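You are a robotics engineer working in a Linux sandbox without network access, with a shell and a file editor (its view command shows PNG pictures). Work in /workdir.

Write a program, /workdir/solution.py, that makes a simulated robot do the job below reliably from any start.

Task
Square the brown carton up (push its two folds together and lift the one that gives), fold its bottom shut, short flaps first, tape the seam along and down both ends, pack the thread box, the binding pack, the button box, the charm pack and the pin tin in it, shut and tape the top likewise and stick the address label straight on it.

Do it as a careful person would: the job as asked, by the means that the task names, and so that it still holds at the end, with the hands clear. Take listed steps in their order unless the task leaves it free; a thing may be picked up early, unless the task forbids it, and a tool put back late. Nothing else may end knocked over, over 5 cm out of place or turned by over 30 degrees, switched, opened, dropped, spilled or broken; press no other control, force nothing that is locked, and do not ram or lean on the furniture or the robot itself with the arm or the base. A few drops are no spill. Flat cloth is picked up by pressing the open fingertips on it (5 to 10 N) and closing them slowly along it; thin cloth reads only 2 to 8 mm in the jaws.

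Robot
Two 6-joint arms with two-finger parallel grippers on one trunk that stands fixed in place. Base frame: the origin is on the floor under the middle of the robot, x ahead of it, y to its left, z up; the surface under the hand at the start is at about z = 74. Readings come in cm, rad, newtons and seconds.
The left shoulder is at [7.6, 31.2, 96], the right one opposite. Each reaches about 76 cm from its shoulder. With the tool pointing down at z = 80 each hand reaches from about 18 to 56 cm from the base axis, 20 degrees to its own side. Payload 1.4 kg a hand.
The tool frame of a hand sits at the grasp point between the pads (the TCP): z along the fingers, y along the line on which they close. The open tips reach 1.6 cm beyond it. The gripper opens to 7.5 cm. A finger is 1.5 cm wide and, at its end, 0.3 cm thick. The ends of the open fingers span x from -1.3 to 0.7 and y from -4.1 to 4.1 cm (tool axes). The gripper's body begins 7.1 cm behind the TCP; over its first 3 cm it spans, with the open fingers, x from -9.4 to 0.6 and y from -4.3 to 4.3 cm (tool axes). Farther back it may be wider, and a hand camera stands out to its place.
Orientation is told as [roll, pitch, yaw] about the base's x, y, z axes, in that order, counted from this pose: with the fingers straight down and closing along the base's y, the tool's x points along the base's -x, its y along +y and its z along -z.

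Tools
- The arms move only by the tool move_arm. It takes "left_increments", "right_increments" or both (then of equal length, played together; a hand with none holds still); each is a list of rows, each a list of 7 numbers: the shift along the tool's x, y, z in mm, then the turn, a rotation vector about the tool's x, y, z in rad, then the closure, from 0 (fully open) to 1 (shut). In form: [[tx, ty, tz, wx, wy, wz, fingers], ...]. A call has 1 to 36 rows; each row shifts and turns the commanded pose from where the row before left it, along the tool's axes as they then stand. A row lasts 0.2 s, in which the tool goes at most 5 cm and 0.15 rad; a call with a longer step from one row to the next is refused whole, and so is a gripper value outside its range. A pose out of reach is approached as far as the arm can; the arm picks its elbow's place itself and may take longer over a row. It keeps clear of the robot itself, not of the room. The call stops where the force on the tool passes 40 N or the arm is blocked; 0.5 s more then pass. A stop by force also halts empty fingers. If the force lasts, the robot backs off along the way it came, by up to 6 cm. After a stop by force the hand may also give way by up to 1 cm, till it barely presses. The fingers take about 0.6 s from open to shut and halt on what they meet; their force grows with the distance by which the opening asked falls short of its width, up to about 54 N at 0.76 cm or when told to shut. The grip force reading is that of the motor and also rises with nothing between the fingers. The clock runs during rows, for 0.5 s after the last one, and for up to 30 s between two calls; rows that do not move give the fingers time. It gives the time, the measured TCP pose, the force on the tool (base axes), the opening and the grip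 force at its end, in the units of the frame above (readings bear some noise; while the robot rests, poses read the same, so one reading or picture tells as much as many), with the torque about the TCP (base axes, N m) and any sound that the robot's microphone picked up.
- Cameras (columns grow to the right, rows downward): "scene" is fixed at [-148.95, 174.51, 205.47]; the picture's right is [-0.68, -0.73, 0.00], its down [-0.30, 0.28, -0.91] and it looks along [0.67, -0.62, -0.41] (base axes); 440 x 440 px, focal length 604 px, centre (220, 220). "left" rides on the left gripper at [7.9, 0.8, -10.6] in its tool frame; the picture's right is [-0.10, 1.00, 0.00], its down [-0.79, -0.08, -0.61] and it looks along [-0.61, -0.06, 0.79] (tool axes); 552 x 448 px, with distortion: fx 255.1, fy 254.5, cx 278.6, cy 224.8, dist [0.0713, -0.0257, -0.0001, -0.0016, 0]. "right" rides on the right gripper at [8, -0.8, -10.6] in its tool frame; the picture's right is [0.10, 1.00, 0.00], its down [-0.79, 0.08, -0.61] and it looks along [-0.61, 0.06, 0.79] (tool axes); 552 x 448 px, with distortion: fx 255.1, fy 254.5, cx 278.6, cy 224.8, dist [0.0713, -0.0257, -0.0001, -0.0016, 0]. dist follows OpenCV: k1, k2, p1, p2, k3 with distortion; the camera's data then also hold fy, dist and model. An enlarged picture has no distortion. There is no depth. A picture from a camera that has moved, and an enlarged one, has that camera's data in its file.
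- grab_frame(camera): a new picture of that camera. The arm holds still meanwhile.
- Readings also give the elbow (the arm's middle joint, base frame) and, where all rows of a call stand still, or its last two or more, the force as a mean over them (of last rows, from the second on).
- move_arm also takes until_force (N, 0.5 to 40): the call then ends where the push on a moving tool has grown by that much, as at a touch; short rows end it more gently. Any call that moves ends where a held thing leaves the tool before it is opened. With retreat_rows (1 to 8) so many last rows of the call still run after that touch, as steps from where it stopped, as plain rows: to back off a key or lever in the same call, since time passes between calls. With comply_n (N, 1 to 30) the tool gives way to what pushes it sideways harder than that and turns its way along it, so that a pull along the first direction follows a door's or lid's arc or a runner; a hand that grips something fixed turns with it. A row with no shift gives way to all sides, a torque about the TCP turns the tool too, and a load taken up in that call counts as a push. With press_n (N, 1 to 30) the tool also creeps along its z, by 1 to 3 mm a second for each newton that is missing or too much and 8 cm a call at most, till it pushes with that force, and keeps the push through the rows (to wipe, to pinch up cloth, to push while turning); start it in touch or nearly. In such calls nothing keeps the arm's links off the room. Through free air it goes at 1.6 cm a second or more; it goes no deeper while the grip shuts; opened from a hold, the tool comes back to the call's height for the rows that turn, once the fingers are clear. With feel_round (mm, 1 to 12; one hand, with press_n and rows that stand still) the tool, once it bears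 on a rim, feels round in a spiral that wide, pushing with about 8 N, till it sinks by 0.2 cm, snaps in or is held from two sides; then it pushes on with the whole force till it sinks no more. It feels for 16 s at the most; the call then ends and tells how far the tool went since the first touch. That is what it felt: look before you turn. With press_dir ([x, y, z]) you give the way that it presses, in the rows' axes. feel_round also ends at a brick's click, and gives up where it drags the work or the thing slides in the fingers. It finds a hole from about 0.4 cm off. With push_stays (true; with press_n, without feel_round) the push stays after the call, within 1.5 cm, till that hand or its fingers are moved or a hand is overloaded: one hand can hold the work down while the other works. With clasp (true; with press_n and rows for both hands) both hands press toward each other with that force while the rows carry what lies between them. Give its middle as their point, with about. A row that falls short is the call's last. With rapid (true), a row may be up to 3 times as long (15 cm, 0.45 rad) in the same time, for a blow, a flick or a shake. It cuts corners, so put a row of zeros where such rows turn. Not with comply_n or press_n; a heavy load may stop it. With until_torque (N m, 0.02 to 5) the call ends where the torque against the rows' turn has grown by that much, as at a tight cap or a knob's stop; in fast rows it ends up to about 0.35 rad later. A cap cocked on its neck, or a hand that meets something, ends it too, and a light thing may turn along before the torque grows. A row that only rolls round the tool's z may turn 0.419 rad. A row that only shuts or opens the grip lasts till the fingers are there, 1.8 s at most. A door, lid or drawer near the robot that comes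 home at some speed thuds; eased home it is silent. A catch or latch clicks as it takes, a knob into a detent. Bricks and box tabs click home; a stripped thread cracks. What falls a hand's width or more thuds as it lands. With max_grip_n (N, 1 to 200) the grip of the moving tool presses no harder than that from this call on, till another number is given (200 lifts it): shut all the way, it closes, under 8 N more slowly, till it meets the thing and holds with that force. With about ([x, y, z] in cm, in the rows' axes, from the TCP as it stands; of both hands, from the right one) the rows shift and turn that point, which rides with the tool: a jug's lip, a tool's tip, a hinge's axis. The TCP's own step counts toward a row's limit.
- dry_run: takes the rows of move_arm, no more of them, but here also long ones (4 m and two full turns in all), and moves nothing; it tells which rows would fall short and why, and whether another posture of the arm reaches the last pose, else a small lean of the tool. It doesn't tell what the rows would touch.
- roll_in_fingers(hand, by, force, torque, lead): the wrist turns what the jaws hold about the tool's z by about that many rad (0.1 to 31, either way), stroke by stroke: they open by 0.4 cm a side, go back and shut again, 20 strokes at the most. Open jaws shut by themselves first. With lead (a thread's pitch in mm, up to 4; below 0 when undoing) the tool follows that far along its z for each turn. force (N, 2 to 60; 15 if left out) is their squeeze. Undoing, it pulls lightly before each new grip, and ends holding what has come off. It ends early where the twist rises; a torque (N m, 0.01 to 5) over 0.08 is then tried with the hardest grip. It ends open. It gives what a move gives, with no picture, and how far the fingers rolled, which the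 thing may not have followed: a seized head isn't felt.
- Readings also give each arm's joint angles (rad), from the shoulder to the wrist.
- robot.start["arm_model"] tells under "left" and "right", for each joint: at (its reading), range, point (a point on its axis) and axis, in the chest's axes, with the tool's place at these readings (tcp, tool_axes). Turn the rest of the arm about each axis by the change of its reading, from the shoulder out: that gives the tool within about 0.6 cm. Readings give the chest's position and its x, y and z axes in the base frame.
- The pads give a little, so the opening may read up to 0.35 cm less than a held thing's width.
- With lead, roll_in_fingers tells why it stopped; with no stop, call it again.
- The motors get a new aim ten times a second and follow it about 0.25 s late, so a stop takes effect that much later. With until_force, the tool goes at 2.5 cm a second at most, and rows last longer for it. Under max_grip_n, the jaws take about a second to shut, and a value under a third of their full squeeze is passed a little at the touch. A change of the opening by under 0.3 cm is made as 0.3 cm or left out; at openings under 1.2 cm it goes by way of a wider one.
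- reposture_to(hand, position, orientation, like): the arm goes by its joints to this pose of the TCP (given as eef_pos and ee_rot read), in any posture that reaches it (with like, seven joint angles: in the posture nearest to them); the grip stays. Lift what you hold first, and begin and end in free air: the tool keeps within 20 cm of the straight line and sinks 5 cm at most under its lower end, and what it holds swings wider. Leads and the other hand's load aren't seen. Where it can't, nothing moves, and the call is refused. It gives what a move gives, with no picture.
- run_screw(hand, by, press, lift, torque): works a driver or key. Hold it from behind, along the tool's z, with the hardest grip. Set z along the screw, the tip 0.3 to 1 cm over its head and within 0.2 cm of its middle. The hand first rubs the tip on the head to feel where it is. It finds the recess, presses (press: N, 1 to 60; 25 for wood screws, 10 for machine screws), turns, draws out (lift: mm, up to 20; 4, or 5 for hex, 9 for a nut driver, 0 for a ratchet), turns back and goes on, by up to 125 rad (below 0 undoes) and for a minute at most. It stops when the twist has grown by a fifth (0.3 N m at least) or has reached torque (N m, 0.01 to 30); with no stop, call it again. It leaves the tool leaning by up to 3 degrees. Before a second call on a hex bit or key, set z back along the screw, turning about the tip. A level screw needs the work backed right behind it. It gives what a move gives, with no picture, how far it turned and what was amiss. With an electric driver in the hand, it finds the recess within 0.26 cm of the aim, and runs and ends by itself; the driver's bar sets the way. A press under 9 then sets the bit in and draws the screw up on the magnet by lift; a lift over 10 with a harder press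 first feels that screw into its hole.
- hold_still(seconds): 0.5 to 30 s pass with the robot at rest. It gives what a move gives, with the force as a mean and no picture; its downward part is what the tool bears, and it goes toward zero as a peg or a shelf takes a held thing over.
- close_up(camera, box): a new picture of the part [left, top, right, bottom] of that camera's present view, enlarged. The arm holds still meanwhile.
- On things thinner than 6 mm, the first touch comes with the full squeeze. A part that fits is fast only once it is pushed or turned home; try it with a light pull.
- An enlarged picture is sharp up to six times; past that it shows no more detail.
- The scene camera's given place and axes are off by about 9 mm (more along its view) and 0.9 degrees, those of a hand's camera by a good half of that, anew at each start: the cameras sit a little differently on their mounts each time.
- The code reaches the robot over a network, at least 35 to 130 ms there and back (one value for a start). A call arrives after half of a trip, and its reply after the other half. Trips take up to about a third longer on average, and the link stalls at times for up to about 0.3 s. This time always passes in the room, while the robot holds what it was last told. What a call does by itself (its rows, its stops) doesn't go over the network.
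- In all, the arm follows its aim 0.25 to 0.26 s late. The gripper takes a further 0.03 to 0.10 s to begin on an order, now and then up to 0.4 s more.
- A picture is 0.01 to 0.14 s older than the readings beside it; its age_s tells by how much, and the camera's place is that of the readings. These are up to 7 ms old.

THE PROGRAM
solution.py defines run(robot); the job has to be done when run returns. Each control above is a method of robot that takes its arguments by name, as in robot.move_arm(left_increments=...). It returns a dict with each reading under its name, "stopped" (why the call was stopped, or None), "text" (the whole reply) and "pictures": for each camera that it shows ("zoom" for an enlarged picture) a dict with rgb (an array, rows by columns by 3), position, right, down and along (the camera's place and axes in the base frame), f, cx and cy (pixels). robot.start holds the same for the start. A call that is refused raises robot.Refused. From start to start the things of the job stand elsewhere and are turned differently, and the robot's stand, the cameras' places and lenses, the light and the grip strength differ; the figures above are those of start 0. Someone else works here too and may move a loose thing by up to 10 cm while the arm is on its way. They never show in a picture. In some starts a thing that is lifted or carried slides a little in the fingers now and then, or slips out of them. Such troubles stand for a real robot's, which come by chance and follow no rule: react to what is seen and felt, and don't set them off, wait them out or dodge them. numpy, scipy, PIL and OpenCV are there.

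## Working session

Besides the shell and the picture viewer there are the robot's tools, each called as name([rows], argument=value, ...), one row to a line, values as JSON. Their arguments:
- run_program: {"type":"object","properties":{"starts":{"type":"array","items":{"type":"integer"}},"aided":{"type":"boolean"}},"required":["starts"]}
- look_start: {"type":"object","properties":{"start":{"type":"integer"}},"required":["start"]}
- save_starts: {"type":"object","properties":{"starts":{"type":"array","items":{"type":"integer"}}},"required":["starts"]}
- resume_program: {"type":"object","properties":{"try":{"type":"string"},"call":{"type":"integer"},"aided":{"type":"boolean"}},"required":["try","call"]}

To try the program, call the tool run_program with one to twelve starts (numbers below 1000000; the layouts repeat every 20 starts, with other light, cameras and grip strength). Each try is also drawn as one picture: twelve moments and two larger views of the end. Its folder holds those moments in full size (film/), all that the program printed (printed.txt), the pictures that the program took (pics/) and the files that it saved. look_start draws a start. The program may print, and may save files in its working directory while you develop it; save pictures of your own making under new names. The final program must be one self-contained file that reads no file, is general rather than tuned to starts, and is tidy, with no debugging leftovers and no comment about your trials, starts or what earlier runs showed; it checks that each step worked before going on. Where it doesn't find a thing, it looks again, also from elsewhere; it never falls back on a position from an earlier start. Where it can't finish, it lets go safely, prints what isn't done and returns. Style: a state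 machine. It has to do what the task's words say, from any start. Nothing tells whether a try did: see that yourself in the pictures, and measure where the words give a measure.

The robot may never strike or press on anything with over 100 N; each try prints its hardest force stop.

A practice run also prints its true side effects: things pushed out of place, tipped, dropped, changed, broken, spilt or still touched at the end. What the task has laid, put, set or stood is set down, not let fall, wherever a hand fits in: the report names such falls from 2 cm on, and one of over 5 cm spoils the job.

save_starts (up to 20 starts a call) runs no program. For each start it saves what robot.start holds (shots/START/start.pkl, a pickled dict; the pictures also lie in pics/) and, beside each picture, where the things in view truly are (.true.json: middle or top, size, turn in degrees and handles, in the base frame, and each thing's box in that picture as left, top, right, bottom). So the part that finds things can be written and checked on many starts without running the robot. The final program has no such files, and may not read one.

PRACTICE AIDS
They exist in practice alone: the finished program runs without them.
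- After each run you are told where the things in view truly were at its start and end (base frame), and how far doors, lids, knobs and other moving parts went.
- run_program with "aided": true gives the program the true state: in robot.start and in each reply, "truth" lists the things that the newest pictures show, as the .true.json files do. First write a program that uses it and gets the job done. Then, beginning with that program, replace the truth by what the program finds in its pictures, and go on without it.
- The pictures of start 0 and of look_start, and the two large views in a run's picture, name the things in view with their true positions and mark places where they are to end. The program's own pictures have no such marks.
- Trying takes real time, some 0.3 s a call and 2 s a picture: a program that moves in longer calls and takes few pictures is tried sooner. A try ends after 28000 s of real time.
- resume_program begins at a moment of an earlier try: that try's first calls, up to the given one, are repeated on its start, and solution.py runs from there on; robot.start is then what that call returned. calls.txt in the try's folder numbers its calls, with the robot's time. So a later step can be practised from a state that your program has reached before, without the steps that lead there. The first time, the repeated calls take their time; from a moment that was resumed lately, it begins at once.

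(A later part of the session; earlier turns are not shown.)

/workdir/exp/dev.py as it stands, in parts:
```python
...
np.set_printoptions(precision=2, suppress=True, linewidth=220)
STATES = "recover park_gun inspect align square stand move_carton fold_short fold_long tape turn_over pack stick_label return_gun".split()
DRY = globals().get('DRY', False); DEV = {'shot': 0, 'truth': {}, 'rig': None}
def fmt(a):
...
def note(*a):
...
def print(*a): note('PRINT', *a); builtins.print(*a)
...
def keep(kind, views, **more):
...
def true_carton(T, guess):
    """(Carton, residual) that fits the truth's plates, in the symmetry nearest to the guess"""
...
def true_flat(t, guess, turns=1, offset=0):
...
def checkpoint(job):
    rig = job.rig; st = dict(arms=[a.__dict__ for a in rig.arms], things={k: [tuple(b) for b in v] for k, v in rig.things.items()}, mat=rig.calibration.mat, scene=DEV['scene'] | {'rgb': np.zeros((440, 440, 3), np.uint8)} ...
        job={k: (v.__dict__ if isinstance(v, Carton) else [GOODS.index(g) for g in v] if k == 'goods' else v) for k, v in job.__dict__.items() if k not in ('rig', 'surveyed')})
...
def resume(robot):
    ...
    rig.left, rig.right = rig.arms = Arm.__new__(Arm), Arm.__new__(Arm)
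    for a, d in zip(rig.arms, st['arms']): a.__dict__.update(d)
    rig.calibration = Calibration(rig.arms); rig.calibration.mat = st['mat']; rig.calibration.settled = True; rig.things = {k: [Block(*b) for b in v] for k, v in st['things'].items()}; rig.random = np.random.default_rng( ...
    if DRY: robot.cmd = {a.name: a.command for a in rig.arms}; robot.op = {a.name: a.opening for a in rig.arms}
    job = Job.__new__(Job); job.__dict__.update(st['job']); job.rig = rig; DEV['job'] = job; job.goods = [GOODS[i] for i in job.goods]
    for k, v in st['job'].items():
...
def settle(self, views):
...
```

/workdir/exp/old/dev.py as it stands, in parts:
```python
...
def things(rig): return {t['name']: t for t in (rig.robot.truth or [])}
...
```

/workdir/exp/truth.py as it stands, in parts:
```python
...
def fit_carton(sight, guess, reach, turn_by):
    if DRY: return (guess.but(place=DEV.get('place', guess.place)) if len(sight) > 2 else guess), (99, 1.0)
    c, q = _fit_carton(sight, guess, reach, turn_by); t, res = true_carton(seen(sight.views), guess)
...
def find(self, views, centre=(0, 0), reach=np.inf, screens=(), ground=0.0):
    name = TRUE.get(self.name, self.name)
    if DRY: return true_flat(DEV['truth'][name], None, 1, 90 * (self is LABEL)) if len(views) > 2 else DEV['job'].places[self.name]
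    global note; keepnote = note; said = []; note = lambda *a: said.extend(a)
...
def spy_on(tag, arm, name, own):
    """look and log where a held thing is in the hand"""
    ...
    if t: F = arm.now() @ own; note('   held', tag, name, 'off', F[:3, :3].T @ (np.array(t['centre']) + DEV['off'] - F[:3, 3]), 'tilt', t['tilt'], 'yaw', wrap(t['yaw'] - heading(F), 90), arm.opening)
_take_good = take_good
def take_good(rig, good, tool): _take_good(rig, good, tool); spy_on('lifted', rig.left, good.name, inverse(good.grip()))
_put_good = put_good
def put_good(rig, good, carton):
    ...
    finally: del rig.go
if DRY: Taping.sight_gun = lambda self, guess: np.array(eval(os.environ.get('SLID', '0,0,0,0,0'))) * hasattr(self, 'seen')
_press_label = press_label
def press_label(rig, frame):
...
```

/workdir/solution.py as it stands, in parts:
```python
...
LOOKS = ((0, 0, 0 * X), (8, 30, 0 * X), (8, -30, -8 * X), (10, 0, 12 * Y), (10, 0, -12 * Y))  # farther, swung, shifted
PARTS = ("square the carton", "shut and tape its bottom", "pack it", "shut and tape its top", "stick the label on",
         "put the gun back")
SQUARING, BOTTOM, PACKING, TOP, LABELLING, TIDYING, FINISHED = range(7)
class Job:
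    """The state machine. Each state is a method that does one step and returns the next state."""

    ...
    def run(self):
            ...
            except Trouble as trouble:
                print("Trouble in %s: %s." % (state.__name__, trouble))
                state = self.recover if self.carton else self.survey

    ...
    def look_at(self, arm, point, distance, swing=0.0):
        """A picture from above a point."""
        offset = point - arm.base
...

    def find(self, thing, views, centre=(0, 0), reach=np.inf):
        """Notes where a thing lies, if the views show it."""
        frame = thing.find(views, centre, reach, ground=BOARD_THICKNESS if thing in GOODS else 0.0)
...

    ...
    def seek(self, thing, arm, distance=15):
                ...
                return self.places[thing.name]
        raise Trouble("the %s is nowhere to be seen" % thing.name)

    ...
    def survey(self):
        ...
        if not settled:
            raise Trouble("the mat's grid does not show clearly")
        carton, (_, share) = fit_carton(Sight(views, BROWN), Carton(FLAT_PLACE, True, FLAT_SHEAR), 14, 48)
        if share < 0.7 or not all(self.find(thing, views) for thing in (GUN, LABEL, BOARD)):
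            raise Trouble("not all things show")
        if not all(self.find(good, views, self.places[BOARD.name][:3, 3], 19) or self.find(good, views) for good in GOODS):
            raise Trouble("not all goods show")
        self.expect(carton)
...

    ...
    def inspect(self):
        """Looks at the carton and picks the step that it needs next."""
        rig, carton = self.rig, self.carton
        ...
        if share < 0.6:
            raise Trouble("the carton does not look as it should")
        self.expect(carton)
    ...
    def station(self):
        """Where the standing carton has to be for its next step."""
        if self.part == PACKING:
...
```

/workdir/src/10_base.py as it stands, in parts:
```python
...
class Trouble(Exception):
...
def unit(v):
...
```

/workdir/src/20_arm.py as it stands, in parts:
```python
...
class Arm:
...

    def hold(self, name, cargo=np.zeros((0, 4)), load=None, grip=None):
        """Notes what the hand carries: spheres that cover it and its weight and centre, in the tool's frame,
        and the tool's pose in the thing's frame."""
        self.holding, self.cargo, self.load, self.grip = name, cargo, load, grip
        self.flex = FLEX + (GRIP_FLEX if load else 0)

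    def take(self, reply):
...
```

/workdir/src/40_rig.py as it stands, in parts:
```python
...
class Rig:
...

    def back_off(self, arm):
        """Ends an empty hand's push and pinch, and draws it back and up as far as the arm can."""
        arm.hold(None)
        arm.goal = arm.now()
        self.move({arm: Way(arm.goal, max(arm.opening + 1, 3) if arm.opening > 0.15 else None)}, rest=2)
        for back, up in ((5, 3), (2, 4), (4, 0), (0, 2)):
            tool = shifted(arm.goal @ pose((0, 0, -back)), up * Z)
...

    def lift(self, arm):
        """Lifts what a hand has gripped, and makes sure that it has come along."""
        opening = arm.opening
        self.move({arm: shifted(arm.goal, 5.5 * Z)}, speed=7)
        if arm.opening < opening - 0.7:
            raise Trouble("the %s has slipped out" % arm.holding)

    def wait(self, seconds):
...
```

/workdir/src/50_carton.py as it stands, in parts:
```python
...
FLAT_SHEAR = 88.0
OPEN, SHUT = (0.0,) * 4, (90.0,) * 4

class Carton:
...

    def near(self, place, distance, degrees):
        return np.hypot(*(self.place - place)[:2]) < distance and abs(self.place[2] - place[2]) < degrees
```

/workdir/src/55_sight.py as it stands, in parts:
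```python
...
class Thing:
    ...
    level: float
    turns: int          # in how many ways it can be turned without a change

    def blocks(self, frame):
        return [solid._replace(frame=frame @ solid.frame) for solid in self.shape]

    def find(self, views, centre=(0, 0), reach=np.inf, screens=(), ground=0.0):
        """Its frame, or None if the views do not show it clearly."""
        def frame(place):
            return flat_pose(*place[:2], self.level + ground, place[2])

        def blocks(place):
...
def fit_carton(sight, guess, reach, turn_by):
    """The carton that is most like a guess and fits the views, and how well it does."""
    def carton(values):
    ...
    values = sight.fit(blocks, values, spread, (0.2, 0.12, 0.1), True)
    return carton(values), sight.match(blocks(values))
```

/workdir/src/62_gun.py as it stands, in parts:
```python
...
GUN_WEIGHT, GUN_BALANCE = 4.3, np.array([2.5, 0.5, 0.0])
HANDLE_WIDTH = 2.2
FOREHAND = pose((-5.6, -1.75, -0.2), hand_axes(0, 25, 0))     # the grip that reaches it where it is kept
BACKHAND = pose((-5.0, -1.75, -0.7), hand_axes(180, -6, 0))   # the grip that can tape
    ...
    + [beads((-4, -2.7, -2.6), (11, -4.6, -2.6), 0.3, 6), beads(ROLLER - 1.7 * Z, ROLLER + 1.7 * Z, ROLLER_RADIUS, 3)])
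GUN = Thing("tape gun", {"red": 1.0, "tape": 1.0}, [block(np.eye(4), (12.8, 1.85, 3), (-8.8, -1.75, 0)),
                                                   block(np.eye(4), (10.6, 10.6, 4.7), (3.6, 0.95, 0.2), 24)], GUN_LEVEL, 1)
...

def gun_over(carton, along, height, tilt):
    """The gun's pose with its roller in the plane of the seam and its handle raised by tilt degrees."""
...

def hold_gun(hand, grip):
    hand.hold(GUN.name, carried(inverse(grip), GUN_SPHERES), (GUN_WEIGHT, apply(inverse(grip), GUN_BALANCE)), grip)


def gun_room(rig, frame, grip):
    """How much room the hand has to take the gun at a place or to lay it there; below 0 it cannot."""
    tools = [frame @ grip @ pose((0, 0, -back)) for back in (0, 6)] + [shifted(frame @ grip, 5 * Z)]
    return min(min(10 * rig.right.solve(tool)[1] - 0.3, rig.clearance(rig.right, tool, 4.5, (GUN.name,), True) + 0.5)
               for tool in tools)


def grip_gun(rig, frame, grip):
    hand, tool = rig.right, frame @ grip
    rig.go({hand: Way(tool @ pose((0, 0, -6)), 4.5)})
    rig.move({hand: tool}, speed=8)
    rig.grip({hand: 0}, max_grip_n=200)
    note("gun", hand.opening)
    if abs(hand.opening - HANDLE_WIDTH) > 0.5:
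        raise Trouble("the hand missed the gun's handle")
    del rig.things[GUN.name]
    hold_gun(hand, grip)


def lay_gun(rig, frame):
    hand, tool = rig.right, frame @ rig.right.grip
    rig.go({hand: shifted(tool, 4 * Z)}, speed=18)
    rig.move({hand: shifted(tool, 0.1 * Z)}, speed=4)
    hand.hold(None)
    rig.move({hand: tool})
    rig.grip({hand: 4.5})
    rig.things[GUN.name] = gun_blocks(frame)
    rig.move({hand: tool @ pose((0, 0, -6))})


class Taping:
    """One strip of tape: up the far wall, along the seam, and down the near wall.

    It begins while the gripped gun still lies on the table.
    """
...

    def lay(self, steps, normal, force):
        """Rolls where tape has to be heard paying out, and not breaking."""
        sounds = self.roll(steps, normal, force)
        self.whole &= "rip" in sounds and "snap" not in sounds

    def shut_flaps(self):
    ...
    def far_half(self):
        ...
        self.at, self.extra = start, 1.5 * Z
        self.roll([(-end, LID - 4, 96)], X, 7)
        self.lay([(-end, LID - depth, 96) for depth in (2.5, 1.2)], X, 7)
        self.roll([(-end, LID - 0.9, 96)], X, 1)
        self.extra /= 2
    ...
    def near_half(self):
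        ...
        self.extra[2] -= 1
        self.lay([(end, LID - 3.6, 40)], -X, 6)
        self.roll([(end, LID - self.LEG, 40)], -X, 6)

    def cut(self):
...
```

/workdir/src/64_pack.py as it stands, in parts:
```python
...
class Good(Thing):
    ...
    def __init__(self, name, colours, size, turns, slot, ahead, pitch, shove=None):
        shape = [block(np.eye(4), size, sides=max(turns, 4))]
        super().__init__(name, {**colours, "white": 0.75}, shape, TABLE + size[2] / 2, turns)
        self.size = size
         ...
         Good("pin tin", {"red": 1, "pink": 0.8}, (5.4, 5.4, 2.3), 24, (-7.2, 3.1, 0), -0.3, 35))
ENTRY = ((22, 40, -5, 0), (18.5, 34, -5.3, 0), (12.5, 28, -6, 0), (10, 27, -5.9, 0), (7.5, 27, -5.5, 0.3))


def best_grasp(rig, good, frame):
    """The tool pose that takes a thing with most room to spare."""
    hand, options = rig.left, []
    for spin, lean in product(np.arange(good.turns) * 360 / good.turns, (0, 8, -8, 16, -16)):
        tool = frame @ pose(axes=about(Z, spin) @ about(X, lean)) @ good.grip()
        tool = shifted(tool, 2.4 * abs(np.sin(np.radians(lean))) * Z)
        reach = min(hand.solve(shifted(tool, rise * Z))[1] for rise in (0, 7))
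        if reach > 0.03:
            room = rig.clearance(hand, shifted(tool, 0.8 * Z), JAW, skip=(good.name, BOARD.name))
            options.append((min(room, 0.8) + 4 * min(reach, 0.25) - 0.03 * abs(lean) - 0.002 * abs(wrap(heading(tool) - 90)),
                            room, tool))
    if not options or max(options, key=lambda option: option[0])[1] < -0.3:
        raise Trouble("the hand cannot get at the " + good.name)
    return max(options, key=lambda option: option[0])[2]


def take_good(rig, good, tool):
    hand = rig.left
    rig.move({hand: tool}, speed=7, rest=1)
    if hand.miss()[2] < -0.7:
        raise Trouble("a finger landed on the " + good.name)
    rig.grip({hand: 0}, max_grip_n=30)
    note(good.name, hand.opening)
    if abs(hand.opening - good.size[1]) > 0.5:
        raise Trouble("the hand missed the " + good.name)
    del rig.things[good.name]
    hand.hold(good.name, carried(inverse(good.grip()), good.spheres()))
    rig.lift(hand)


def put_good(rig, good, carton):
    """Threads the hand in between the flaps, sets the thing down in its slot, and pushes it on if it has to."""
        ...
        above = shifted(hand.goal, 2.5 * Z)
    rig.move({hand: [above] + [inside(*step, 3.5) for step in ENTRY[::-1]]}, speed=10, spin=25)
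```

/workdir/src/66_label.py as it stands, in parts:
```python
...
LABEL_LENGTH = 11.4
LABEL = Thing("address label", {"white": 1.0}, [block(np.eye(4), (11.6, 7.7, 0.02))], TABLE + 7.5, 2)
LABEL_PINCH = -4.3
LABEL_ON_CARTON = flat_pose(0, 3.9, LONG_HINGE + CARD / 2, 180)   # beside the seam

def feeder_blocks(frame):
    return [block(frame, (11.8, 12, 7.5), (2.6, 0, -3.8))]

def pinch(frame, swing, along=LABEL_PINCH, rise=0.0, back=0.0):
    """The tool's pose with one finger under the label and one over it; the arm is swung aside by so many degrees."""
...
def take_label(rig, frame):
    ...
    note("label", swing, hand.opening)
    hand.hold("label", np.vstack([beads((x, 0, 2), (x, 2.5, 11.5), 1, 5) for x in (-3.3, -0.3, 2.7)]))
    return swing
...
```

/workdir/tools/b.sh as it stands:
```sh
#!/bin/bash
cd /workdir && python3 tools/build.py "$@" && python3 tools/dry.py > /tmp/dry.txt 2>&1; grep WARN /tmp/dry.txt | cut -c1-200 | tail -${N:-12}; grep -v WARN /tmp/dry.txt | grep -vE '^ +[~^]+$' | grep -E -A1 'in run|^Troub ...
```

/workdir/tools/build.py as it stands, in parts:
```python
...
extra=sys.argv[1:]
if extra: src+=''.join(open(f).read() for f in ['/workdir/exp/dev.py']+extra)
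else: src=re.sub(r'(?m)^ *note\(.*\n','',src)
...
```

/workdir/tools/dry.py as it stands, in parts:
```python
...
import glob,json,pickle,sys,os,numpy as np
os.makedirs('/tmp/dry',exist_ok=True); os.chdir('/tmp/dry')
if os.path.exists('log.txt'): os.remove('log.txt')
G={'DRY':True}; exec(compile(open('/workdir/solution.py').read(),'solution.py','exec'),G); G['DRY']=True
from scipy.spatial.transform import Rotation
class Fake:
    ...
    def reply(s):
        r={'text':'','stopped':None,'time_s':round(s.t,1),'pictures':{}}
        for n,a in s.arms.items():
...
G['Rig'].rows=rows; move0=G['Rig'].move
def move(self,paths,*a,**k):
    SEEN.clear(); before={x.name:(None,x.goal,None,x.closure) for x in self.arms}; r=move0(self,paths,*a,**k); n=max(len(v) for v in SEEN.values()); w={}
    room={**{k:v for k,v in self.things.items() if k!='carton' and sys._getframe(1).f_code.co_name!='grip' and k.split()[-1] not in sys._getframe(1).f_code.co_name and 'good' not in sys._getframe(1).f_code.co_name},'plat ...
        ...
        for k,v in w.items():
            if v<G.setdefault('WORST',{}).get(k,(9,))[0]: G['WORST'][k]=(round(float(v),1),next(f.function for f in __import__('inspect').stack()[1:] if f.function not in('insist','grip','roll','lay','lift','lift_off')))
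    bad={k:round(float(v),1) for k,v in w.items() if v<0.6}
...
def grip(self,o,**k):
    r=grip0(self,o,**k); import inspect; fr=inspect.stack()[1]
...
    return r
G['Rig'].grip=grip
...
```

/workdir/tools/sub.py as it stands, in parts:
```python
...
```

View /workdir/v/a.png

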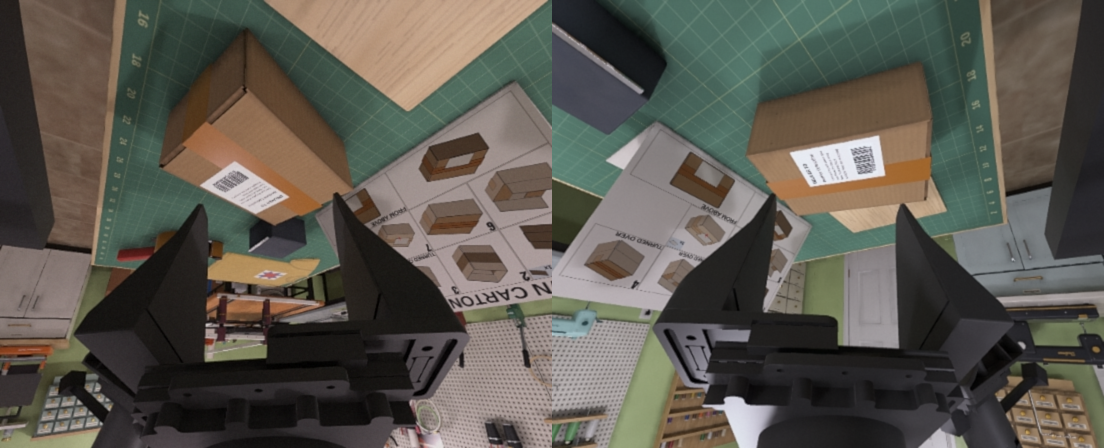

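```bash
cd /workdir && cp -r src /tmp/src_068 && python3 - <<'E'
exec(open('tools/sub.py').read())
# ---- arm
sub('src/20_arm.py',
('''    def hold(self, name, cargo=np.zeros((0, 4)), load=None, grip=None):
        """Notes what the hand carries: spheres that cover it and its weight and centre, in the tool's frame,
        and the tool's pose in the thing's frame."""
        self.holding, self.cargo, self.load, self.grip = name, cargo, load, grip
        self.flex = FLEX + (GRIP_FLEX if load else 0)
''','''    def hold(self, thing, grip=np.eye(4), cargo=np.zeros((0, 4)), load=None):
        """Notes what the hand carries and the tool's pose in its frame; spheres that cover it, and its weight
        and centre, are given in the tool's frame."""
        self.holding, self.grip, self.cargo, self.load = thing, grip, cargo, load
        self.flex = FLEX + (GRIP_FLEX if load else 0)

    def has_lost(self):
        return self.holding is not None and self.opening < self.holding.width - 0.7
'''))
# ---- rig
sub('src/40_rig.py',
('''    def back_off(self, arm):
        """Ends an empty hand's push and pinch, and draws it back and up as far as the arm can."""
        arm.hold(None)
        arm.goal = arm.now()
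        self.move({arm: Way(arm.goal, max(arm.opening + 1, 3) if arm.opening > 0.15 else None)}, rest=2)
''','''    def back_off(self, arm):
        """Ends a hand's push, and its pinch unless it carries a thing, and draws it back and up as far as it can."""
        arm.goal, pinching = arm.now(), arm.holding is None and arm.opening > 0.15
        self.move({arm: Way(arm.goal, max(arm.opening + 1, 3) if pinching else None)}, rest=2)
'''),
('''    def lift(self, arm):
        """Lifts what a hand has gripped, and makes sure that it has come along."""
        opening = arm.opening
        self.move({arm: shifted(arm.goal, 5.5 * Z)}, speed=7)
        if arm.opening < opening - 0.7:
            raise Trouble("the %s has slipped out" % arm.holding)
''','''    def seize(self, arm, thing, force):
        """Shuts the jaws on a thing."""
        self.grip({arm: 0}, max_grip_n=force)
        note(thing.name, arm.opening)
        if abs(arm.opening - thing.width) > 0.5:
            raise Trouble("the hand missed the " + thing.name)
        del self.things[thing.name]

    def lift(self, arm):
        """Lifts what a hand has gripped, and makes sure that it has come along."""
        self.move({arm: shifted(arm.goal, 5.5 * Z)}, speed=7)
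        if arm.has_lost():
            raise Trouble("the %s has slipped out" % arm.holding.name)

    def set_down(self, arm, frame):
        """Lays what a hand holds at a place, lets go and draws back."""
        tool = frame @ arm.grip
        self.go({arm: shifted(tool, 4 * Z)}, speed=18)
        self.move({arm: shifted(tool, 0.1 * Z)}, speed=4)
        arm.hold(None)
        self.move({arm: tool})
        self.grip({arm: min(arm.opening + 2.3, JAW)})
        self.move({arm: tool @ pose((0, 0, -6))})
'''))
# ---- sight
sub('src/55_sight.py',
('''    turns: int          # in how many ways it can be turned without a change

    def blocks(self, frame):
        return [solid._replace(frame=frame @ solid.frame) for solid in self.shape]
''','''    turns: int          # in how many ways it can be turned without a change
    width: float = 0.0  # between the jaws
    bulk: list = None   # the blocks that the arms keep clear of, if not those of its shape

    def blocks(self, frame):
        return [solid._replace(frame=frame @ solid.frame) for solid in self.shape]

    def cover(self, frame):
        return [solid._replace(frame=frame @ solid.frame) for solid in self.bulk or self.shape]
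'''),
("    return carton(values), sight.match(blocks(values))\n","    return carton(values), sight.match(blocks(values))[1]\n"),
('"""The carton that is most like a guess and fits the views, and how well it does."""','"""The carton that is most like a guess and fits the views, and the share of its outline that lies on edges."""'))
sub('src/50_carton.py',("OPEN, SHUT = (0.0,) * 4, (90.0,) * 4","OPEN, FOLDED, SHUT = (0.0,) * 4, (88.0, 88.0, 50.0, 50.0), (90.0,) * 4   # degrees of the four flaps of one end"))
# ---- gun
swap('src/62_gun.py','GUN = Thing(','def gun_over','''GUN = Thing("tape gun", {"red": 1.0, "tape": 1.0}, level=GUN_LEVEL, turns=1, width=2.2,
            shape=[block(np.eye(4), (12.8, 1.85, 3), (-8.8, -1.75, 0)),
                   block(np.eye(4), (10.6, 10.6, 4.7), (3.6, 0.95, 0.2), 24)],
            bulk=[block(np.eye(4), (13, 2.2, 3.8), (-8.9, -1.75, 0)), block(np.eye(4), (10.7, 10.7, 5.8), (3.6, 0.9, 0)),
                  block(np.eye(4), (7, 5, 5.8), (12, -3.8, 0))])


''')
swap('src/62_gun.py','def hold_gun','class Taping','''def hold_gun(hand, grip):
    hand.hold(GUN, grip, carried(inverse(grip), GUN_SPHERES), (GUN_WEIGHT, apply(inverse(grip), GUN_BALANCE)))


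def gun_room(rig, frame, grip):
    """How much room the hand has to take the gun at a place or to lay it there; below 0 it cannot."""
    tools = [frame @ grip @ pose((0, 0, -back)) for back in (0, 6)] + [shifted(frame @ grip, 5 * Z)]
    return min(min(10 * rig.right.solve(tool)[1] - 0.3, rig.clearance(rig.right, tool, 4.5, (GUN.name,), True) + 0.5)
               for tool in tools)


def grip_gun(rig, frame, grip):
    hand, tool = rig.right, frame @ grip
    rig.go({hand: Way(tool @ pose((0, 0, -6)), 4.5)})
    rig.move({hand: tool}, speed=8)
    rig.seize(hand, GUN, 200)
    hold_gun(hand, grip)


def tape_shows(views, carton):
    """Whether a band that differs from the card beside it runs along the seam and down the near wall."""
    top, across = LONG_HINGE + CARD / 2, np.arange(-5.5, 5.6, 0.25)
    places = [(along, top, Z) for along in np.arange(-10.5, 11, 1.5)] + [(LENGTH / 2, top - down, X) for down in (1, 2.5, 4)]
    points = apply(carton.frame, [[(along, y, height) for y in across] for along, height, _ in places])
    normals = np.array([normal for _, _, normal in places]) @ carton.frame[:3, :3].T
    contrast = np.full(len(places), np.nan)
    for view in views:
        pixels = view.project(points)
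        tones = view.sample(view.tones, pixels) * (1, 1, 0.5)
        tones[view.sample(view.clear, pixels) < 0.99] = np.nan
        tones[(unit(view.eye - points[:, 0]) * normals).sum(1) < 0.2] = np.nan
        middle, *sides = (np.median(tones[:, band], axis=1) for band in (abs(across) < 1.6, across < -3.4, across > 3.4))
        contrast = np.fmax(contrast, np.fmin(*np.linalg.norm(middle - sides, axis=2)))
    note("   tape", *np.nan_to_num(100 * contrast, nan=-1).astype(int))
    return np.isnan(contrast).sum() < 6 and np.nanmin(contrast) > 0.035


''')
sub('src/62_gun.py',
("HANDLE_WIDTH = 2.2\n",""),
('''    def lay(self, steps, normal, force):
        """Rolls where tape has to be heard paying out, and not breaking."""
        sounds = self.roll(steps, normal, force)
        self.whole &= "rip" in sounds and "snap" not in sounds
''','''    def lay(self, steps, normal, force, overlap=None):
        """Rolls where tape has to be heard paying out, and not breaking.

        The step with the given index may run onto the strip of the carton's other end, which clicks as a break does.
        """
        sounds = [self.roll([step], normal, force) for step in steps]
        self.whole &= any("rip" in heard_there for heard_there in sounds)
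        self.whole &= all("snap" not in heard_there or index == overlap for index, heard_there in enumerate(sounds))
'''),
('''        self.roll([(-end, LID - 4, 96)], X, 7)
        self.lay([(-end, LID - depth, 96) for depth in (2.5, 1.2)], X, 7)
''','''        self.lay([(-end, LID - depth, 96) for depth in (4, 2.5, 1.2)], X, 7, overlap=0)
'''),
('''        self.lay([(end, LID - 3.6, 40)], -X, 6)
        self.roll([(end, LID - self.LEG, 40)], -X, 6)
''','''        self.lay([(end, LID - depth, 40) for depth in (3.6, self.LEG)], -X, 6, overlap=1)
'''))
# ---- pack
sub('src/64_pack.py',
("TABLE + size[2] / 2, turns)","TABLE + size[2] / 2, turns, size[1])"))
swap('src/64_pack.py','def best_grasp','def put_good','''def best_grasp(rig, good, frame):
    """The waypoint that takes a thing with most room to spare."""
    hand, options = rig.left, []
    for spin, lean in product(np.arange(good.turns) * 360 / good.turns, (0, 8, -8, 16, -16)):
        tool = frame @ pose(axes=about(Z, spin) @ about(X, lean)) @ good.grip()
        tool = shifted(tool, 2.4 * abs(np.sin(np.radians(lean))) * Z)
        reach = min(hand.solve(shifted(tool, rise * Z))[1] for rise in (0, 7))
        for opening in (JAW, good.width + 1.2) if reach > 0.03 else ():
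            room = rig.clearance(hand, shifted(tool, 0.8 * Z), opening, skip=(good.name, BOARD.name), alone=True)
            merit = min(room, 0.8) + 4 * min(reach, 0.25) - 0.03 * abs(lean) - 0.002 * abs(wrap(heading(tool) - 90))
            if room > -0.3:
                options.append((merit + 0.4 * (opening == JAW), Way(tool, opening)))
    if not options:
        raise Trouble("the hand cannot get at the " + good.name)
    return max(options, key=lambda option: option[0])[1]


def take_good(rig, good, frame):
    hand, grasp = rig.left, best_grasp(rig, good, frame)
    rig.go({hand: Way(shifted(grasp.tool, 5 * Z), grasp.opening)})
    rig.move({hand: grasp}, speed=7, rest=1)
    if hand.miss()[2] < -0.7:
        raise Trouble("a finger landed on the " + good.name)
    rig.seize(hand, good, 30)
    hand.hold(good, inverse(frame) @ grasp.tool, carried(inverse(good.grip()), good.spheres()))
    rig.lift(hand)


''')
sub('src/64_pack.py',
('''    hand.hold(None)
    rig.grip({hand: good.size[1] + 0.9})
''','''    if hand.has_lost():
        raise Trouble("the %s has slipped out" % good.name)
    hand.hold(None)
    rig.grip({hand: good.width + 0.9})
'''),
('''    rig.move({hand: [above] + [inside(*step, 3.5) for step in ENTRY[::-1]]}, speed=10, spin=25)
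''','''    rig.move({hand: [above, inside(*ENTRY[-1])] + [inside(*step, 3.5) for step in ENTRY[-2::-1]]}, speed=10, spin=25)


def shows_inside(rig, good, carton):
    """Looks down into the carton for a thing."""
    hand = rig.left
    rig.go({hand: Way(carton.frame @ INSIDE_LOOK, JAW)})
    view = rig.look(hand)
    level = FLOOR - carton.frame[2, 3] + good.slot[2] + good.size[2]
    points = apply(carton.frame, [(x, y, level) for x in np.arange(-11, 11.1, 0.25) for y in np.arange(-7.5, 7.6, 0.25)])
    votes = Sight([view], dict([*good.colours.items()][:1])).votes(points)[0]
    area = ((votes > 0) & ~hidden(view.eye, points, carton.blocks())).sum() / 16
    note("   inside", good.name, area)
    return area > 2
'''),
("ENTRY = (","INSIDE_LOOK = pose((3.4, 1.2, 12), hand_axes(220, 8, -10))   # in the carton's frame\nENTRY = ("))
# ---- label
swap('src/66_label.py','LABEL = Thing(','LABEL_PINCH =','''LABEL = Thing("address label", {"white": 1.0}, [block(np.eye(4), (11.6, 7.7, 0.02))], TABLE + 7.5, 2,
              bulk=[block(np.eye(4), (11.8, 12, 7.5), (2.6, 0, -3.8))])   # the feeder under it
''')
swap('src/66_label.py','def feeder_blocks','def pinch','')
sub('src/66_label.py',
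('''    hand.hold("label", np.vstack(''','''    hand.hold(LABEL, pinch(np.eye(4), swing), np.vstack('''))
E
cat > src/90_job.py <<'E'


# ---------------------------------------------------------------- the job

SURVEY = ((33, 28, 96, 0, 0, 0), (38, 16, 92, -45, 5, 10), (46, 22, 93, -70, 15, -10), (45, 36, 89, -10, 5, -20),
          (36, 42, 88, 50, 15, 10), (30, 32, 90, 60, 25, -20), (34, 46, 92, 10, 0, -10), (42, 48, 90, -20, 10, 0),
          (32, 20, 95, 10, 0, -10))  # of the left hand: place, lean
LOOKS = ((0, 0, 0 * X), (8, 30, 0 * X), (8, -30, -8 * X), (10, 0, 12 * Y), (10, 0, -12 * Y))  # farther, swung, shifted
PARTS = ("square the carton", "shut and tape its bottom", "pack it", "shut and tape its top", "stick the label on")
SQUARING, BOTTOM, PACKING, TOP, LABELLING, FINISHED = range(6)
MOST_VISITS = {"inspect": 40, "recover": 12}   # of a state, for one part of the job; 6 for the others


class Job:
    """The state machine. Each state is a method that does one step and returns the next state."""

    def __init__(self, robot):
        self.rig = Rig(robot)
        self.part = SQUARING
        self.carton = self.gun_home = None
        self.places = {}               # the frame of each thing, as last seen
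        self.goods = list(GOODS)       # those still to be packed
        self.stowed = False            # the hand has let go of the first of them in the carton
        self.strips = []               # for each strip on the present seam, whether it sounded whole
        self.surveyed = []
        self.visits = Counter()

    def run(self):
        state = self.survey
        while state is not None:
            key = self.part, len(self.goods), state.__name__
            self.visits[key] += 1
            note("STATE", *key, self.visits[key])
            if self.visits[key] > MOST_VISITS.get(state.__name__, 6):
                return self.give_up()
            try:
                state = state()
            except Trouble as trouble:
                print("Trouble in %s: %s." % (state.__name__, trouble))
                state = self.recover

    def give_up(self):
        """Lets go of what the hands hold, tidies up as far as it can, and tells what is not done."""
        for step in (self.free_hands, self.return_gun, self.rest):
            try:
                step()
            except Trouble as trouble:
                print("Trouble in %s: %s." % (step.__name__, trouble))
        print("Not done: %s." % "; ".join(PARTS[self.part:] + ("put the gun back",) * self.gun_is_out()))

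    # ------------------------------------------------------------ looking

    def look_at(self, arm, point, distance, swing=0.0):
        """A picture from above a point."""
        offset = point - arm.base
        yaw = np.degrees(np.arctan2(offset[1], offset[0])) + swing
        for more, aside, pitch in product((0, 5, 10), (0, 25, -25), (5, 20, 35)):
            tool = tool_at(point, hand_axes(yaw + aside, pitch, 0), (1, 0, distance + more))
            if arm.solve(tool)[1] > 0.12 and self.rig.clearance(arm, tool, JAW) > 1.5:
                self.rig.go({arm: Way(tool, JAW)})
                break
        return self.rig.look(arm)

    def find(self, thing, views, centre=(0, 0), reach=np.inf):
        """Notes where a thing lies, if the views show it."""
        frame = thing.find(views, centre, reach, ground=BOARD_THICKNESS if thing in GOODS else 0.0)
        if frame is not None and thing in GOODS and hidden(frame[:3, 3], frame[None, :3, 3] - 9 * Z,
                                                           self.rig.things[BOARD.name]).sum() == 0:
            frame = thing.find(views, frame[:3, 3], 2)
        if frame is not None:
            self.put(thing, frame)
        return frame is not None

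    def put(self, thing, frame):
        if thing is LABEL and frame[0, 0] < 0:
            frame = frame @ pose(axes=about(Z, 180))
        self.places[thing.name] = frame
        self.rig.things[thing.name] = thing.cover(frame)

    def search(self, thing, arm, distance=15):
        """Looks for a thing where it was, then from higher up and from elsewhere."""
        point, views = self.places[thing.name][:3, 3], []
        for more, swing, shift in LOOKS:
            views.append(self.look_at(arm, point + shift, distance + more, swing))
            if self.find(thing, views[-1:], point, 14) or len(views) > 2 and self.find(thing, views):
                return True
        return False

    def seek(self, thing, arm, distance=15):
        if not self.search(thing, arm, distance):
            raise Trouble("the %s is nowhere to be seen" % thing.name)
        return self.places[thing.name]

    def expect(self, carton):
        self.carton = carton
        self.rig.things["carton"] = carton.blocks()

    def likely_cartons(self):
        """What a step that went wrong in this part of the job may have left."""
        if self.part <= BOTTOM:
            lying = [Carton(FLAT_PLACE, True, FLAT_SHEAR)] + [Carton(LYING_PLACE, True, shear) for shear in (0, 25, 50)]
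            return lying + [Carton(SHORTS_PLACE, False, flaps=flaps) for flaps in (OPEN, FOLDED, SHUT)]
        if self.part == PACKING:
            return [Carton(TAPING_PLACE, False, flaps=SHUT), Carton(LYING_PLACE, True, under=SHUT),
                    Carton(PACKING_PLACE, False, under=SHUT)]
        return [Carton(TAPING_PLACE, False, flaps=flaps, under=SHUT) for flaps in (OPEN, FOLDED, SHUT)]

    def overview(self, arm, height):
        """A waypoint from which a hand's camera sees the carton."""
        tools = [pose((33, self.carton.place[1] + aside * arm.side, TABLE + height + rise), hand_axes(-52 * arm.side, 25, 0))
                 for rise, aside in product((0, 3, 6), (15.5, 20, 25))]
        return Way(max(tools, key=lambda tool: min(self.rig.clearance(arm, tool, JAW, alone=True), 0.5)), JAW)

    def observe(self, height=27):
        """Finds the carton's place and shape, if need be with a second look from higher up; returns the views."""
        rig, views = self.rig, []
        if self.carton.depth > 10 and not self.carton.lying:
            height = 32
        for rise in (0, 4):
            rig.go({arm: self.overview(arm, height + rise) for arm in rig.arms})
            views += [rig.look(arm) for arm in rig.arms]
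            sight = Sight(views, BROWN)
            fits = [fit_carton(sight, self.carton, 12, 32)]
            if fits[0][1] < 0.8:
                fits += [fit_carton(sight, guess, 14, 60) for guess in self.likely_cartons()]
            carton, share = max(fits, key=lambda fit: fit[1])
            if share > 0.7:
                self.expect(carton)
                return views
        raise Trouble("the carton does not look as it should")

    # ------------------------------------------------------------ states that look and decide

    def survey(self):
        """Takes pictures of the whole table, calibrates the arms by the mat's grid, and finds all things."""
        rig, views = self.rig, []
        shift = np.array([0, 0, 1.5]) * (self.visits[SQUARING, len(GOODS), "survey"] - 1)
        for x, y, z, yaw, pitch, roll in SURVEY:
            rig.move({arm: pose((x, y if arm.side > 0 else -8 - y, z) + shift, hand_axes(yaw * arm.side, pitch, roll * arm.side))
                      for arm in rig.arms}, speed=22, spin=40)
            views += [rig.look(arm) for arm in rig.arms]
        self.surveyed += views
        settled = rig.calibration.settle(self.surveyed)
        for arm in rig.arms:
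            arm.goal = arm.now()
        if not settled:
            raise Trouble("the mat's grid does not show clearly")
        carton, share = fit_carton(Sight(views, BROWN), Carton(FLAT_PLACE, True, FLAT_SHEAR), 14, 48)
        if share < 0.7 or not all(self.find(thing, views) for thing in (GUN, LABEL, BOARD)):
            raise Trouble("not all things show")
        if not all(self.find(good, views, self.places[BOARD.name][:3, 3], 19) or self.find(good, views) for good in GOODS):
            raise Trouble("not all goods show")
        self.expect(carton)
        return self.park_gun

    def inspect(self):
        """Looks at the carton and picks the step that it needs next."""
        self.observe()
        carton = self.carton
        if self.part == FINISHED:
            return self.return_gun
        if carton.lying:
            if self.part == SQUARING and carton.shear > 60 and not carton.near(FLAT_PLACE, 1.5, 4):
                return self.align
            if carton.shear > 12 and self.part <= BOTTOM:
                return self.square
            self.part = max(self.part, BOTTOM)
            return self.stand
        if self.part == PACKING:
            if carton.depth > 10:
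                return self.turn_over
            if not carton.near(PACKING_PLACE, 1.3, 5):
                return self.move_carton
            return self.pack if self.goods[0].name in self.rig.things else self.look_in
        if self.part == LABELLING:
            return self.stick_label if carton.near(LABEL_PLACE, 2.5, 8) else self.align
        if not carton.near(self.station(), *((1.1, 2.8) if max(carton.flaps[2:]) < 15 else (1.7, 3.8))):
            return self.move_carton
        if self.shorts_open():
            return self.fold_short
        return self.fold_long if min(carton.flaps[2:]) < 38 else self.tape

    def shorts_open(self):
        return min(self.carton.flaps[:2]) < 79 and max(self.carton.flaps[2:]) < 15

    def station(self):
        """Where the standing carton has to be for its next step."""
        if self.part == PACKING:
            return PACKING_PLACE
        return SHORTS_PLACE if self.part == BOTTOM and self.shorts_open() else TAPING_PLACE

    def check_tape(self):
        """A strip has to look whole and, unless it lies on another, to have sounded so; else one more is laid."""
        if tape_shows(self.observe(), self.carton) and (self.strips[0] or len(self.strips) > 1):
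            self.part, self.strips = self.part + 1, []
        else:
            print("The strip of tape is not whole.")
        return self.inspect

    def look_in(self):
        """A thing that does not show in the carton is looked for outside it, and packed again."""
        good = self.goods[0]
        if not shows_inside(self.rig, good, self.carton):
            if self.search(good, self.rig.left) and not self.carton.holds(self.places[good.name][:3, 3]):
                self.stowed = False
                return self.pack
            if not self.stowed:
                raise Trouble("the %s is nowhere to be seen" % good.name)
        self.rig.things.pop(good.name, None)
        self.goods, self.stowed = self.goods[1:], False
        if self.goods:
            return self.pack
        self.part = TOP
        return self.inspect

    def check_label(self):
        views = self.observe()
        wanted = self.carton.frame @ LABEL_ON_CARTON
        for distance in (None, 14, 20):
            if distance:
                views = [self.look_at(self.rig.right, wanted[:3, 3], distance)]
            frame = LABEL.find(views, wanted[:3, 3], 6, ground=wanted[2, 3] - LABEL.level)
            if frame is not None:
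                askew = wrap(heading(frame) - heading(wanted), 180)
                if abs(askew) > 5:
                    print("Not done well: the label lies %.0f degrees askew." % abs(askew))
                self.part = FINISHED
                return self.return_gun
        raise Trouble("the label is not on the carton")

    # ------------------------------------------------------------ states that handle the carton

    def align(self):
        self.expect(drag(self.rig, self.carton, FLAT_PLACE if self.carton.lying else LABEL_PLACE))
        return self.inspect

    def square(self):
        self.expect(square_up(self.rig, self.carton))
        return self.inspect

    def stand(self):
        self.expect(stand_up(self.rig, self.carton, self.station()))
        return self.inspect

    def move_carton(self):
        self.expect((shift if max(self.carton.flaps[2:]) < 15 else drag)(self.rig, self.carton, self.station()))
        return self.inspect

    def fold_short(self):
        self.expect(fold_short_flaps(self.rig, self.carton))
        return self.inspect

    def fold_long(self):
        for arm, flap in zip(self.rig.arms, (3, 2)):
            if self.carton.flaps[flap] < 38:
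                self.expect(fold_long_flap(self.rig, self.carton, arm))
        return self.inspect

    def turn_over(self):
        self.expect(lay_over(self.rig, self.carton))
        return self.inspect

    # ------------------------------------------------------------ states that handle the other things

    def lay(self, arm, frame):
        thing = arm.holding
        self.rig.set_down(arm, frame)
        self.put(thing, frame)

    def gun_is_out(self):
        return self.gun_home is not None and np.any(np.greater(gap(self.places[GUN.name], self.gun_home), (2, 0.15))).item()

    def carry_gun(self, frame, place):
        grip_gun(self.rig, frame, max((FOREHAND, BACKHAND), key=lambda grip: min(
            gun_room(self.rig, frame, grip), gun_room(self.rig, place, grip), 0.2)))
        self.rig.lift(self.rig.right)
        self.lay(self.rig.right, place)

    def park_gun(self):
        """Lays the gun where the grip for taping reaches it."""
        frame = self.seek(GUN, self.rig.right)
        if self.gun_home is None:
            self.gun_home = frame
        self.carry_gun(frame, GUN_PARK)
        return self.inspect

    def tape(self):
        rig, shut = self.rig, self.carton.but(flaps=SHUT)
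        frame = self.seek(GUN, rig.right)
        if gun_room(rig, frame, BACKHAND) < 0:
            return self.park_gun
        grip_gun(rig, frame, BACKHAND)
        taping = Taping(rig, self.carton)
        rig.lift(rig.right)
        taping.shut_flaps()
        rig.things["carton"] = shut.blocks()
        taping.far_half()
        taping.near_half()
        taping.cut()
        note("whole", taping.whole)
        self.strips.append(taping.whole)
        self.expect(shut)
        rig.go({rig.left: rest_pose(rig.left)})
        self.lay(rig.right, GUN_PARK)
        return self.check_tape

    def pack(self):
        """Looks at the next thing from right above it, till it lies still there, and puts it in the carton."""
        rig, hand, good = self.rig, self.rig.left, self.goods[0]
        rig.go({rig.right: rest_pose(rig.right)})
        view = self.look_at(hand, np.mean([self.places[other.name][:3, 3] for other in self.goods], 0), 24)
        for other in self.goods:
            self.find(other, [view], self.places[other.name][:3, 3], 12)
        for _ in range(4):
            known = self.places[good.name]
            rig.go({hand: Way(shifted(best_grasp(rig, good, known).tool, 7 * Z), JAW)})
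            if not self.find(good, [rig.look(hand)], known[:3, 3], 12):
                self.seek(good, hand)
            elif gap(known, self.places[good.name])[0] < 1.0:
                break
        take_good(rig, good, self.places[good.name])
        put_good(rig, good, self.carton)
        self.stowed = True
        return self.look_in

    def stick_label(self):
        rig, frame = self.rig, self.carton.frame @ LABEL_ON_CARTON
        rig.go({rig.left: rest_pose(rig.left)})
        swing = take_label(rig, self.seek(LABEL, rig.right, 13))
        lay_label(rig, frame, swing)
        press_label(rig, frame)
        return self.check_label

    def return_gun(self):
        """Puts the gun back where it was kept, unless a look shows it there."""
        if self.gun_home is not None:
            frame = self.seek(GUN, self.rig.right)
            if self.gun_is_out():
                self.carry_gun(frame, self.gun_home if gun_room(self.rig, frame, FOREHAND) > 0 else GUN_PARK)
                return self.return_gun
        return self.rest

    def rest(self):
        self.rig.go({arm: Way(rest_pose(arm), JAW) for arm in self.rig.arms})

    # ------------------------------------------------------------ after trouble

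    def free_hands(self):
        """Puts back what a hand carries, and draws both back.

        The right hand goes first, so that a begun strip of tape tears while the left one still holds the carton.
        """
        for arm in self.rig.arms[::-1]:
            if arm.has_lost():
                self.places[arm.holding.name] = flat_pose(*arm.now()[:2, 3], arm.holding.level, 0)
            if arm.has_lost() or arm.holding is None:
                arm.hold(None)
            self.rig.back_off(arm)
            if arm.holding:
                self.lay(arm, self.places[arm.holding.name])

    def recover(self):
        self.free_hands()
        if self.carton is None:
            return self.survey
        self.observe(32)
        return self.inspect


def run(robot):
    Job(robot).run()
E
python3 - <<'E'
exec(open('/workdir/tools/sub.py').read())
import os; os.chdir('/workdir')
sub('src/50_carton.py',('''    def near(self,''','''    def holds(self, point):
        """Whether a point lies within the walls of the standing carton, seen from above."""
        return np.all(np.abs(apply(inverse(self.frame), point)[:2]) < (LENGTH / 2, WIDTH / 2))

    def near(self,'''))
sub('exp/dev.py',
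('stick_label return_gun".split()','stick_label return_gun check_tape look_in check_label".split()'),
("st = dict(arms=[a.__dict__ for a in rig.arms]","st = dict(arms=[{**a.__dict__, 'holding': a.holding and a.holding.name} for a in rig.arms]"),
("    for a, d in zip(rig.arms, st['arms']): a.__dict__.update(d)\n","    for a, d in zip(rig.arms, st['arms']): a.__dict__.update(d); a.holding = {t.name: t for t in (GUN, LABEL, *GOODS)}.get(a.holding)\n"),
("job = Job.__new__(Job); job.__dict__.update(st['job'])","job = Job.__new__(Job); job.stowed = False; job.strips = []; job.__dict__.update(st['job'])"))
sub('exp/truth.py',
("else guess), (99, 1.0)","else guess), 1.0"),
("DRY: return true_flat(DEV['truth'][name], None, 1, 90 * (self is LABEL)) if len(views) > 2 else DEV['job'].places[self.name]","DRY: return DEV['job'].carton.frame @ LABEL_ON_CARTON if self is LABEL and ground else true_flat(DEV['truth'][name], None, 1, 90 * (self is LABEL)) if len(views) > 2 else DEV['job'].places[self.name]"),
("def take_good(rig, good, tool): _take_good(rig, good, tool); spy_on('lifted', rig.left, good.name, inverse(good.grip()))\n",""),("_take_good = take_good\n",""))
swap('exp/truth.py','_put_good = put_good','if DRY: Taping.sight_gun','''_shows_inside = shows_inside
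def shows_inside(rig, good, carton):
    if DRY: rig.go({rig.left: Way(carton.frame @ INSIDE_LOOK, JAW)}); return DEV['job'].stowed
    got = []; rig.look = lambda arm: got.append(Rig.look(rig, arm)) or got[-1]
    try: ok = _shows_inside(rig, good, carton)
    finally: del rig.look
    v = got[-1]; keep('inside', [v], carton=carton.__dict__, name=good.name); c, res = true_carton(v.truth, carton); K = (c if res < 1 else carton).frame
    note('   inside', *[g.name.split()[0] + fmt(np.r_[apply(inverse(K), t['centre']), wrap(t['yaw'] - heading(K), 180), t['tilt']].round(1)) for g in GOODS for t in [v.truth.get(g.name)] if t and t['centre'][1] < 4], 'moved', K[:3, 3] + DEV['off'] - carton.frame[:3, 3])
    return ok
_lay_label = lay_label
def lay_label(rig, frame, swing):
    if not DRY: keep('peeled', [rig.look(rig.right)], swing=swing)
    _lay_label(rig, frame, swing)
if DRY: tape_shows = lambda views, carton: True
''')
sub('tools/dry.py',
("if fr.function=='grip_gun': self.right.opening=f.held['right']=2.2\n","if fr.function=='seize': a=fr.frame.f_locals['arm']; a.opening=f.held[a.name]=fr.frame.f_locals['thing'].width\n"),
("    if fr.function=='take_good': self.left.opening=f.held['left']=fr.frame.f_locals['good'].size[1]\n",""),
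("r={'text':'','stopped':None","r={'text':'heard: rip','stopped':None"),
("'lift','lift_off')","'lift','lift_off','seize')"))
E
tools/b.sh exp/truth.py; cat /tmp/dry/log.txt | grep -E 'STATE|PRINT|Error' | grep -v inspect | awk '{printf "%s ",$5}'
```

```text
WARN [('square', 2079), ('square_up', 1285)] {'left pin tin': 0.1}
WARN [('square', 2079), ('square_up', 1288)] {'left pin tin': 0.1}
WARN [('square', 2079), ('square_up', 1289)] {'left pin tin': 0.1}
WARN [('press_label', 2381), ('press_label', 1839)] {'left eased6': 0.6}
WARN [('press_label', 1841), ('lift_off', 1215)] {'left eased6': 0.6}
dry ok, t=1081
survey park_gun square stand fold_short move_carton fold_long tape check_tape turn_over stand pack look_in pack look_in pack look_in pack look_in pack look_in move_carton fold_short fold_long tape check_tape align stick_label check_label return_gun return_gun rest 
```

```bash
cd /workdir && python3 - <<'E'
exec(open('/workdir/tools/sub.py').read())
sub('tools/dry.py',
("os.makedirs('/tmp/dry',exist_ok=True); os.chdir('/tmp/dry')","D='/tmp/dry'+os.environ.get('FAULT',''); os.makedirs(D,exist_ok=True); os.chdir(D)"),
("open('/workdir/solution.py').read()","open(os.environ.get('SRC','/workdir/solution.py')).read()"),
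("def move(self,paths,*a,**k):\n","""COUNT={}
def move(self,paths,*a,**k):
    if 'FAULT' in os.environ:
        fr=sys._getframe(1)
        while fr.f_code.co_name!='run' or 'key' not in fr.f_locals: fr=fr.f_back
        key=fr.f_locals['key']; COUNT[key]=COUNT.get(key,0)+1
        if COUNT[key]==int(os.environ['FAULT']) and key[2] not in('recover','survey','inspect'): raise G['Trouble']('fault at %s:%d'%(sys._getframe(1).f_code.co_name,sys._getframe(1).f_lineno))
        return move0(self,paths,*a,**k)
"""))
E
cp solution.py /tmp/sol_f.py; cat > /tmp/faults.sh <<'E'
cd /workdir
for k in "$@"; do SRC=/tmp/sol_f.py FAULT=$k python3 tools/dry.py > /tmp/fault_$k.txt 2>&1; done
E
(bash /tmp/faults.sh 3 5 7 9 11 13 16 20 26 > /dev/null 2>&1 &) ; sleep 1; echo started
```

```text
started
```

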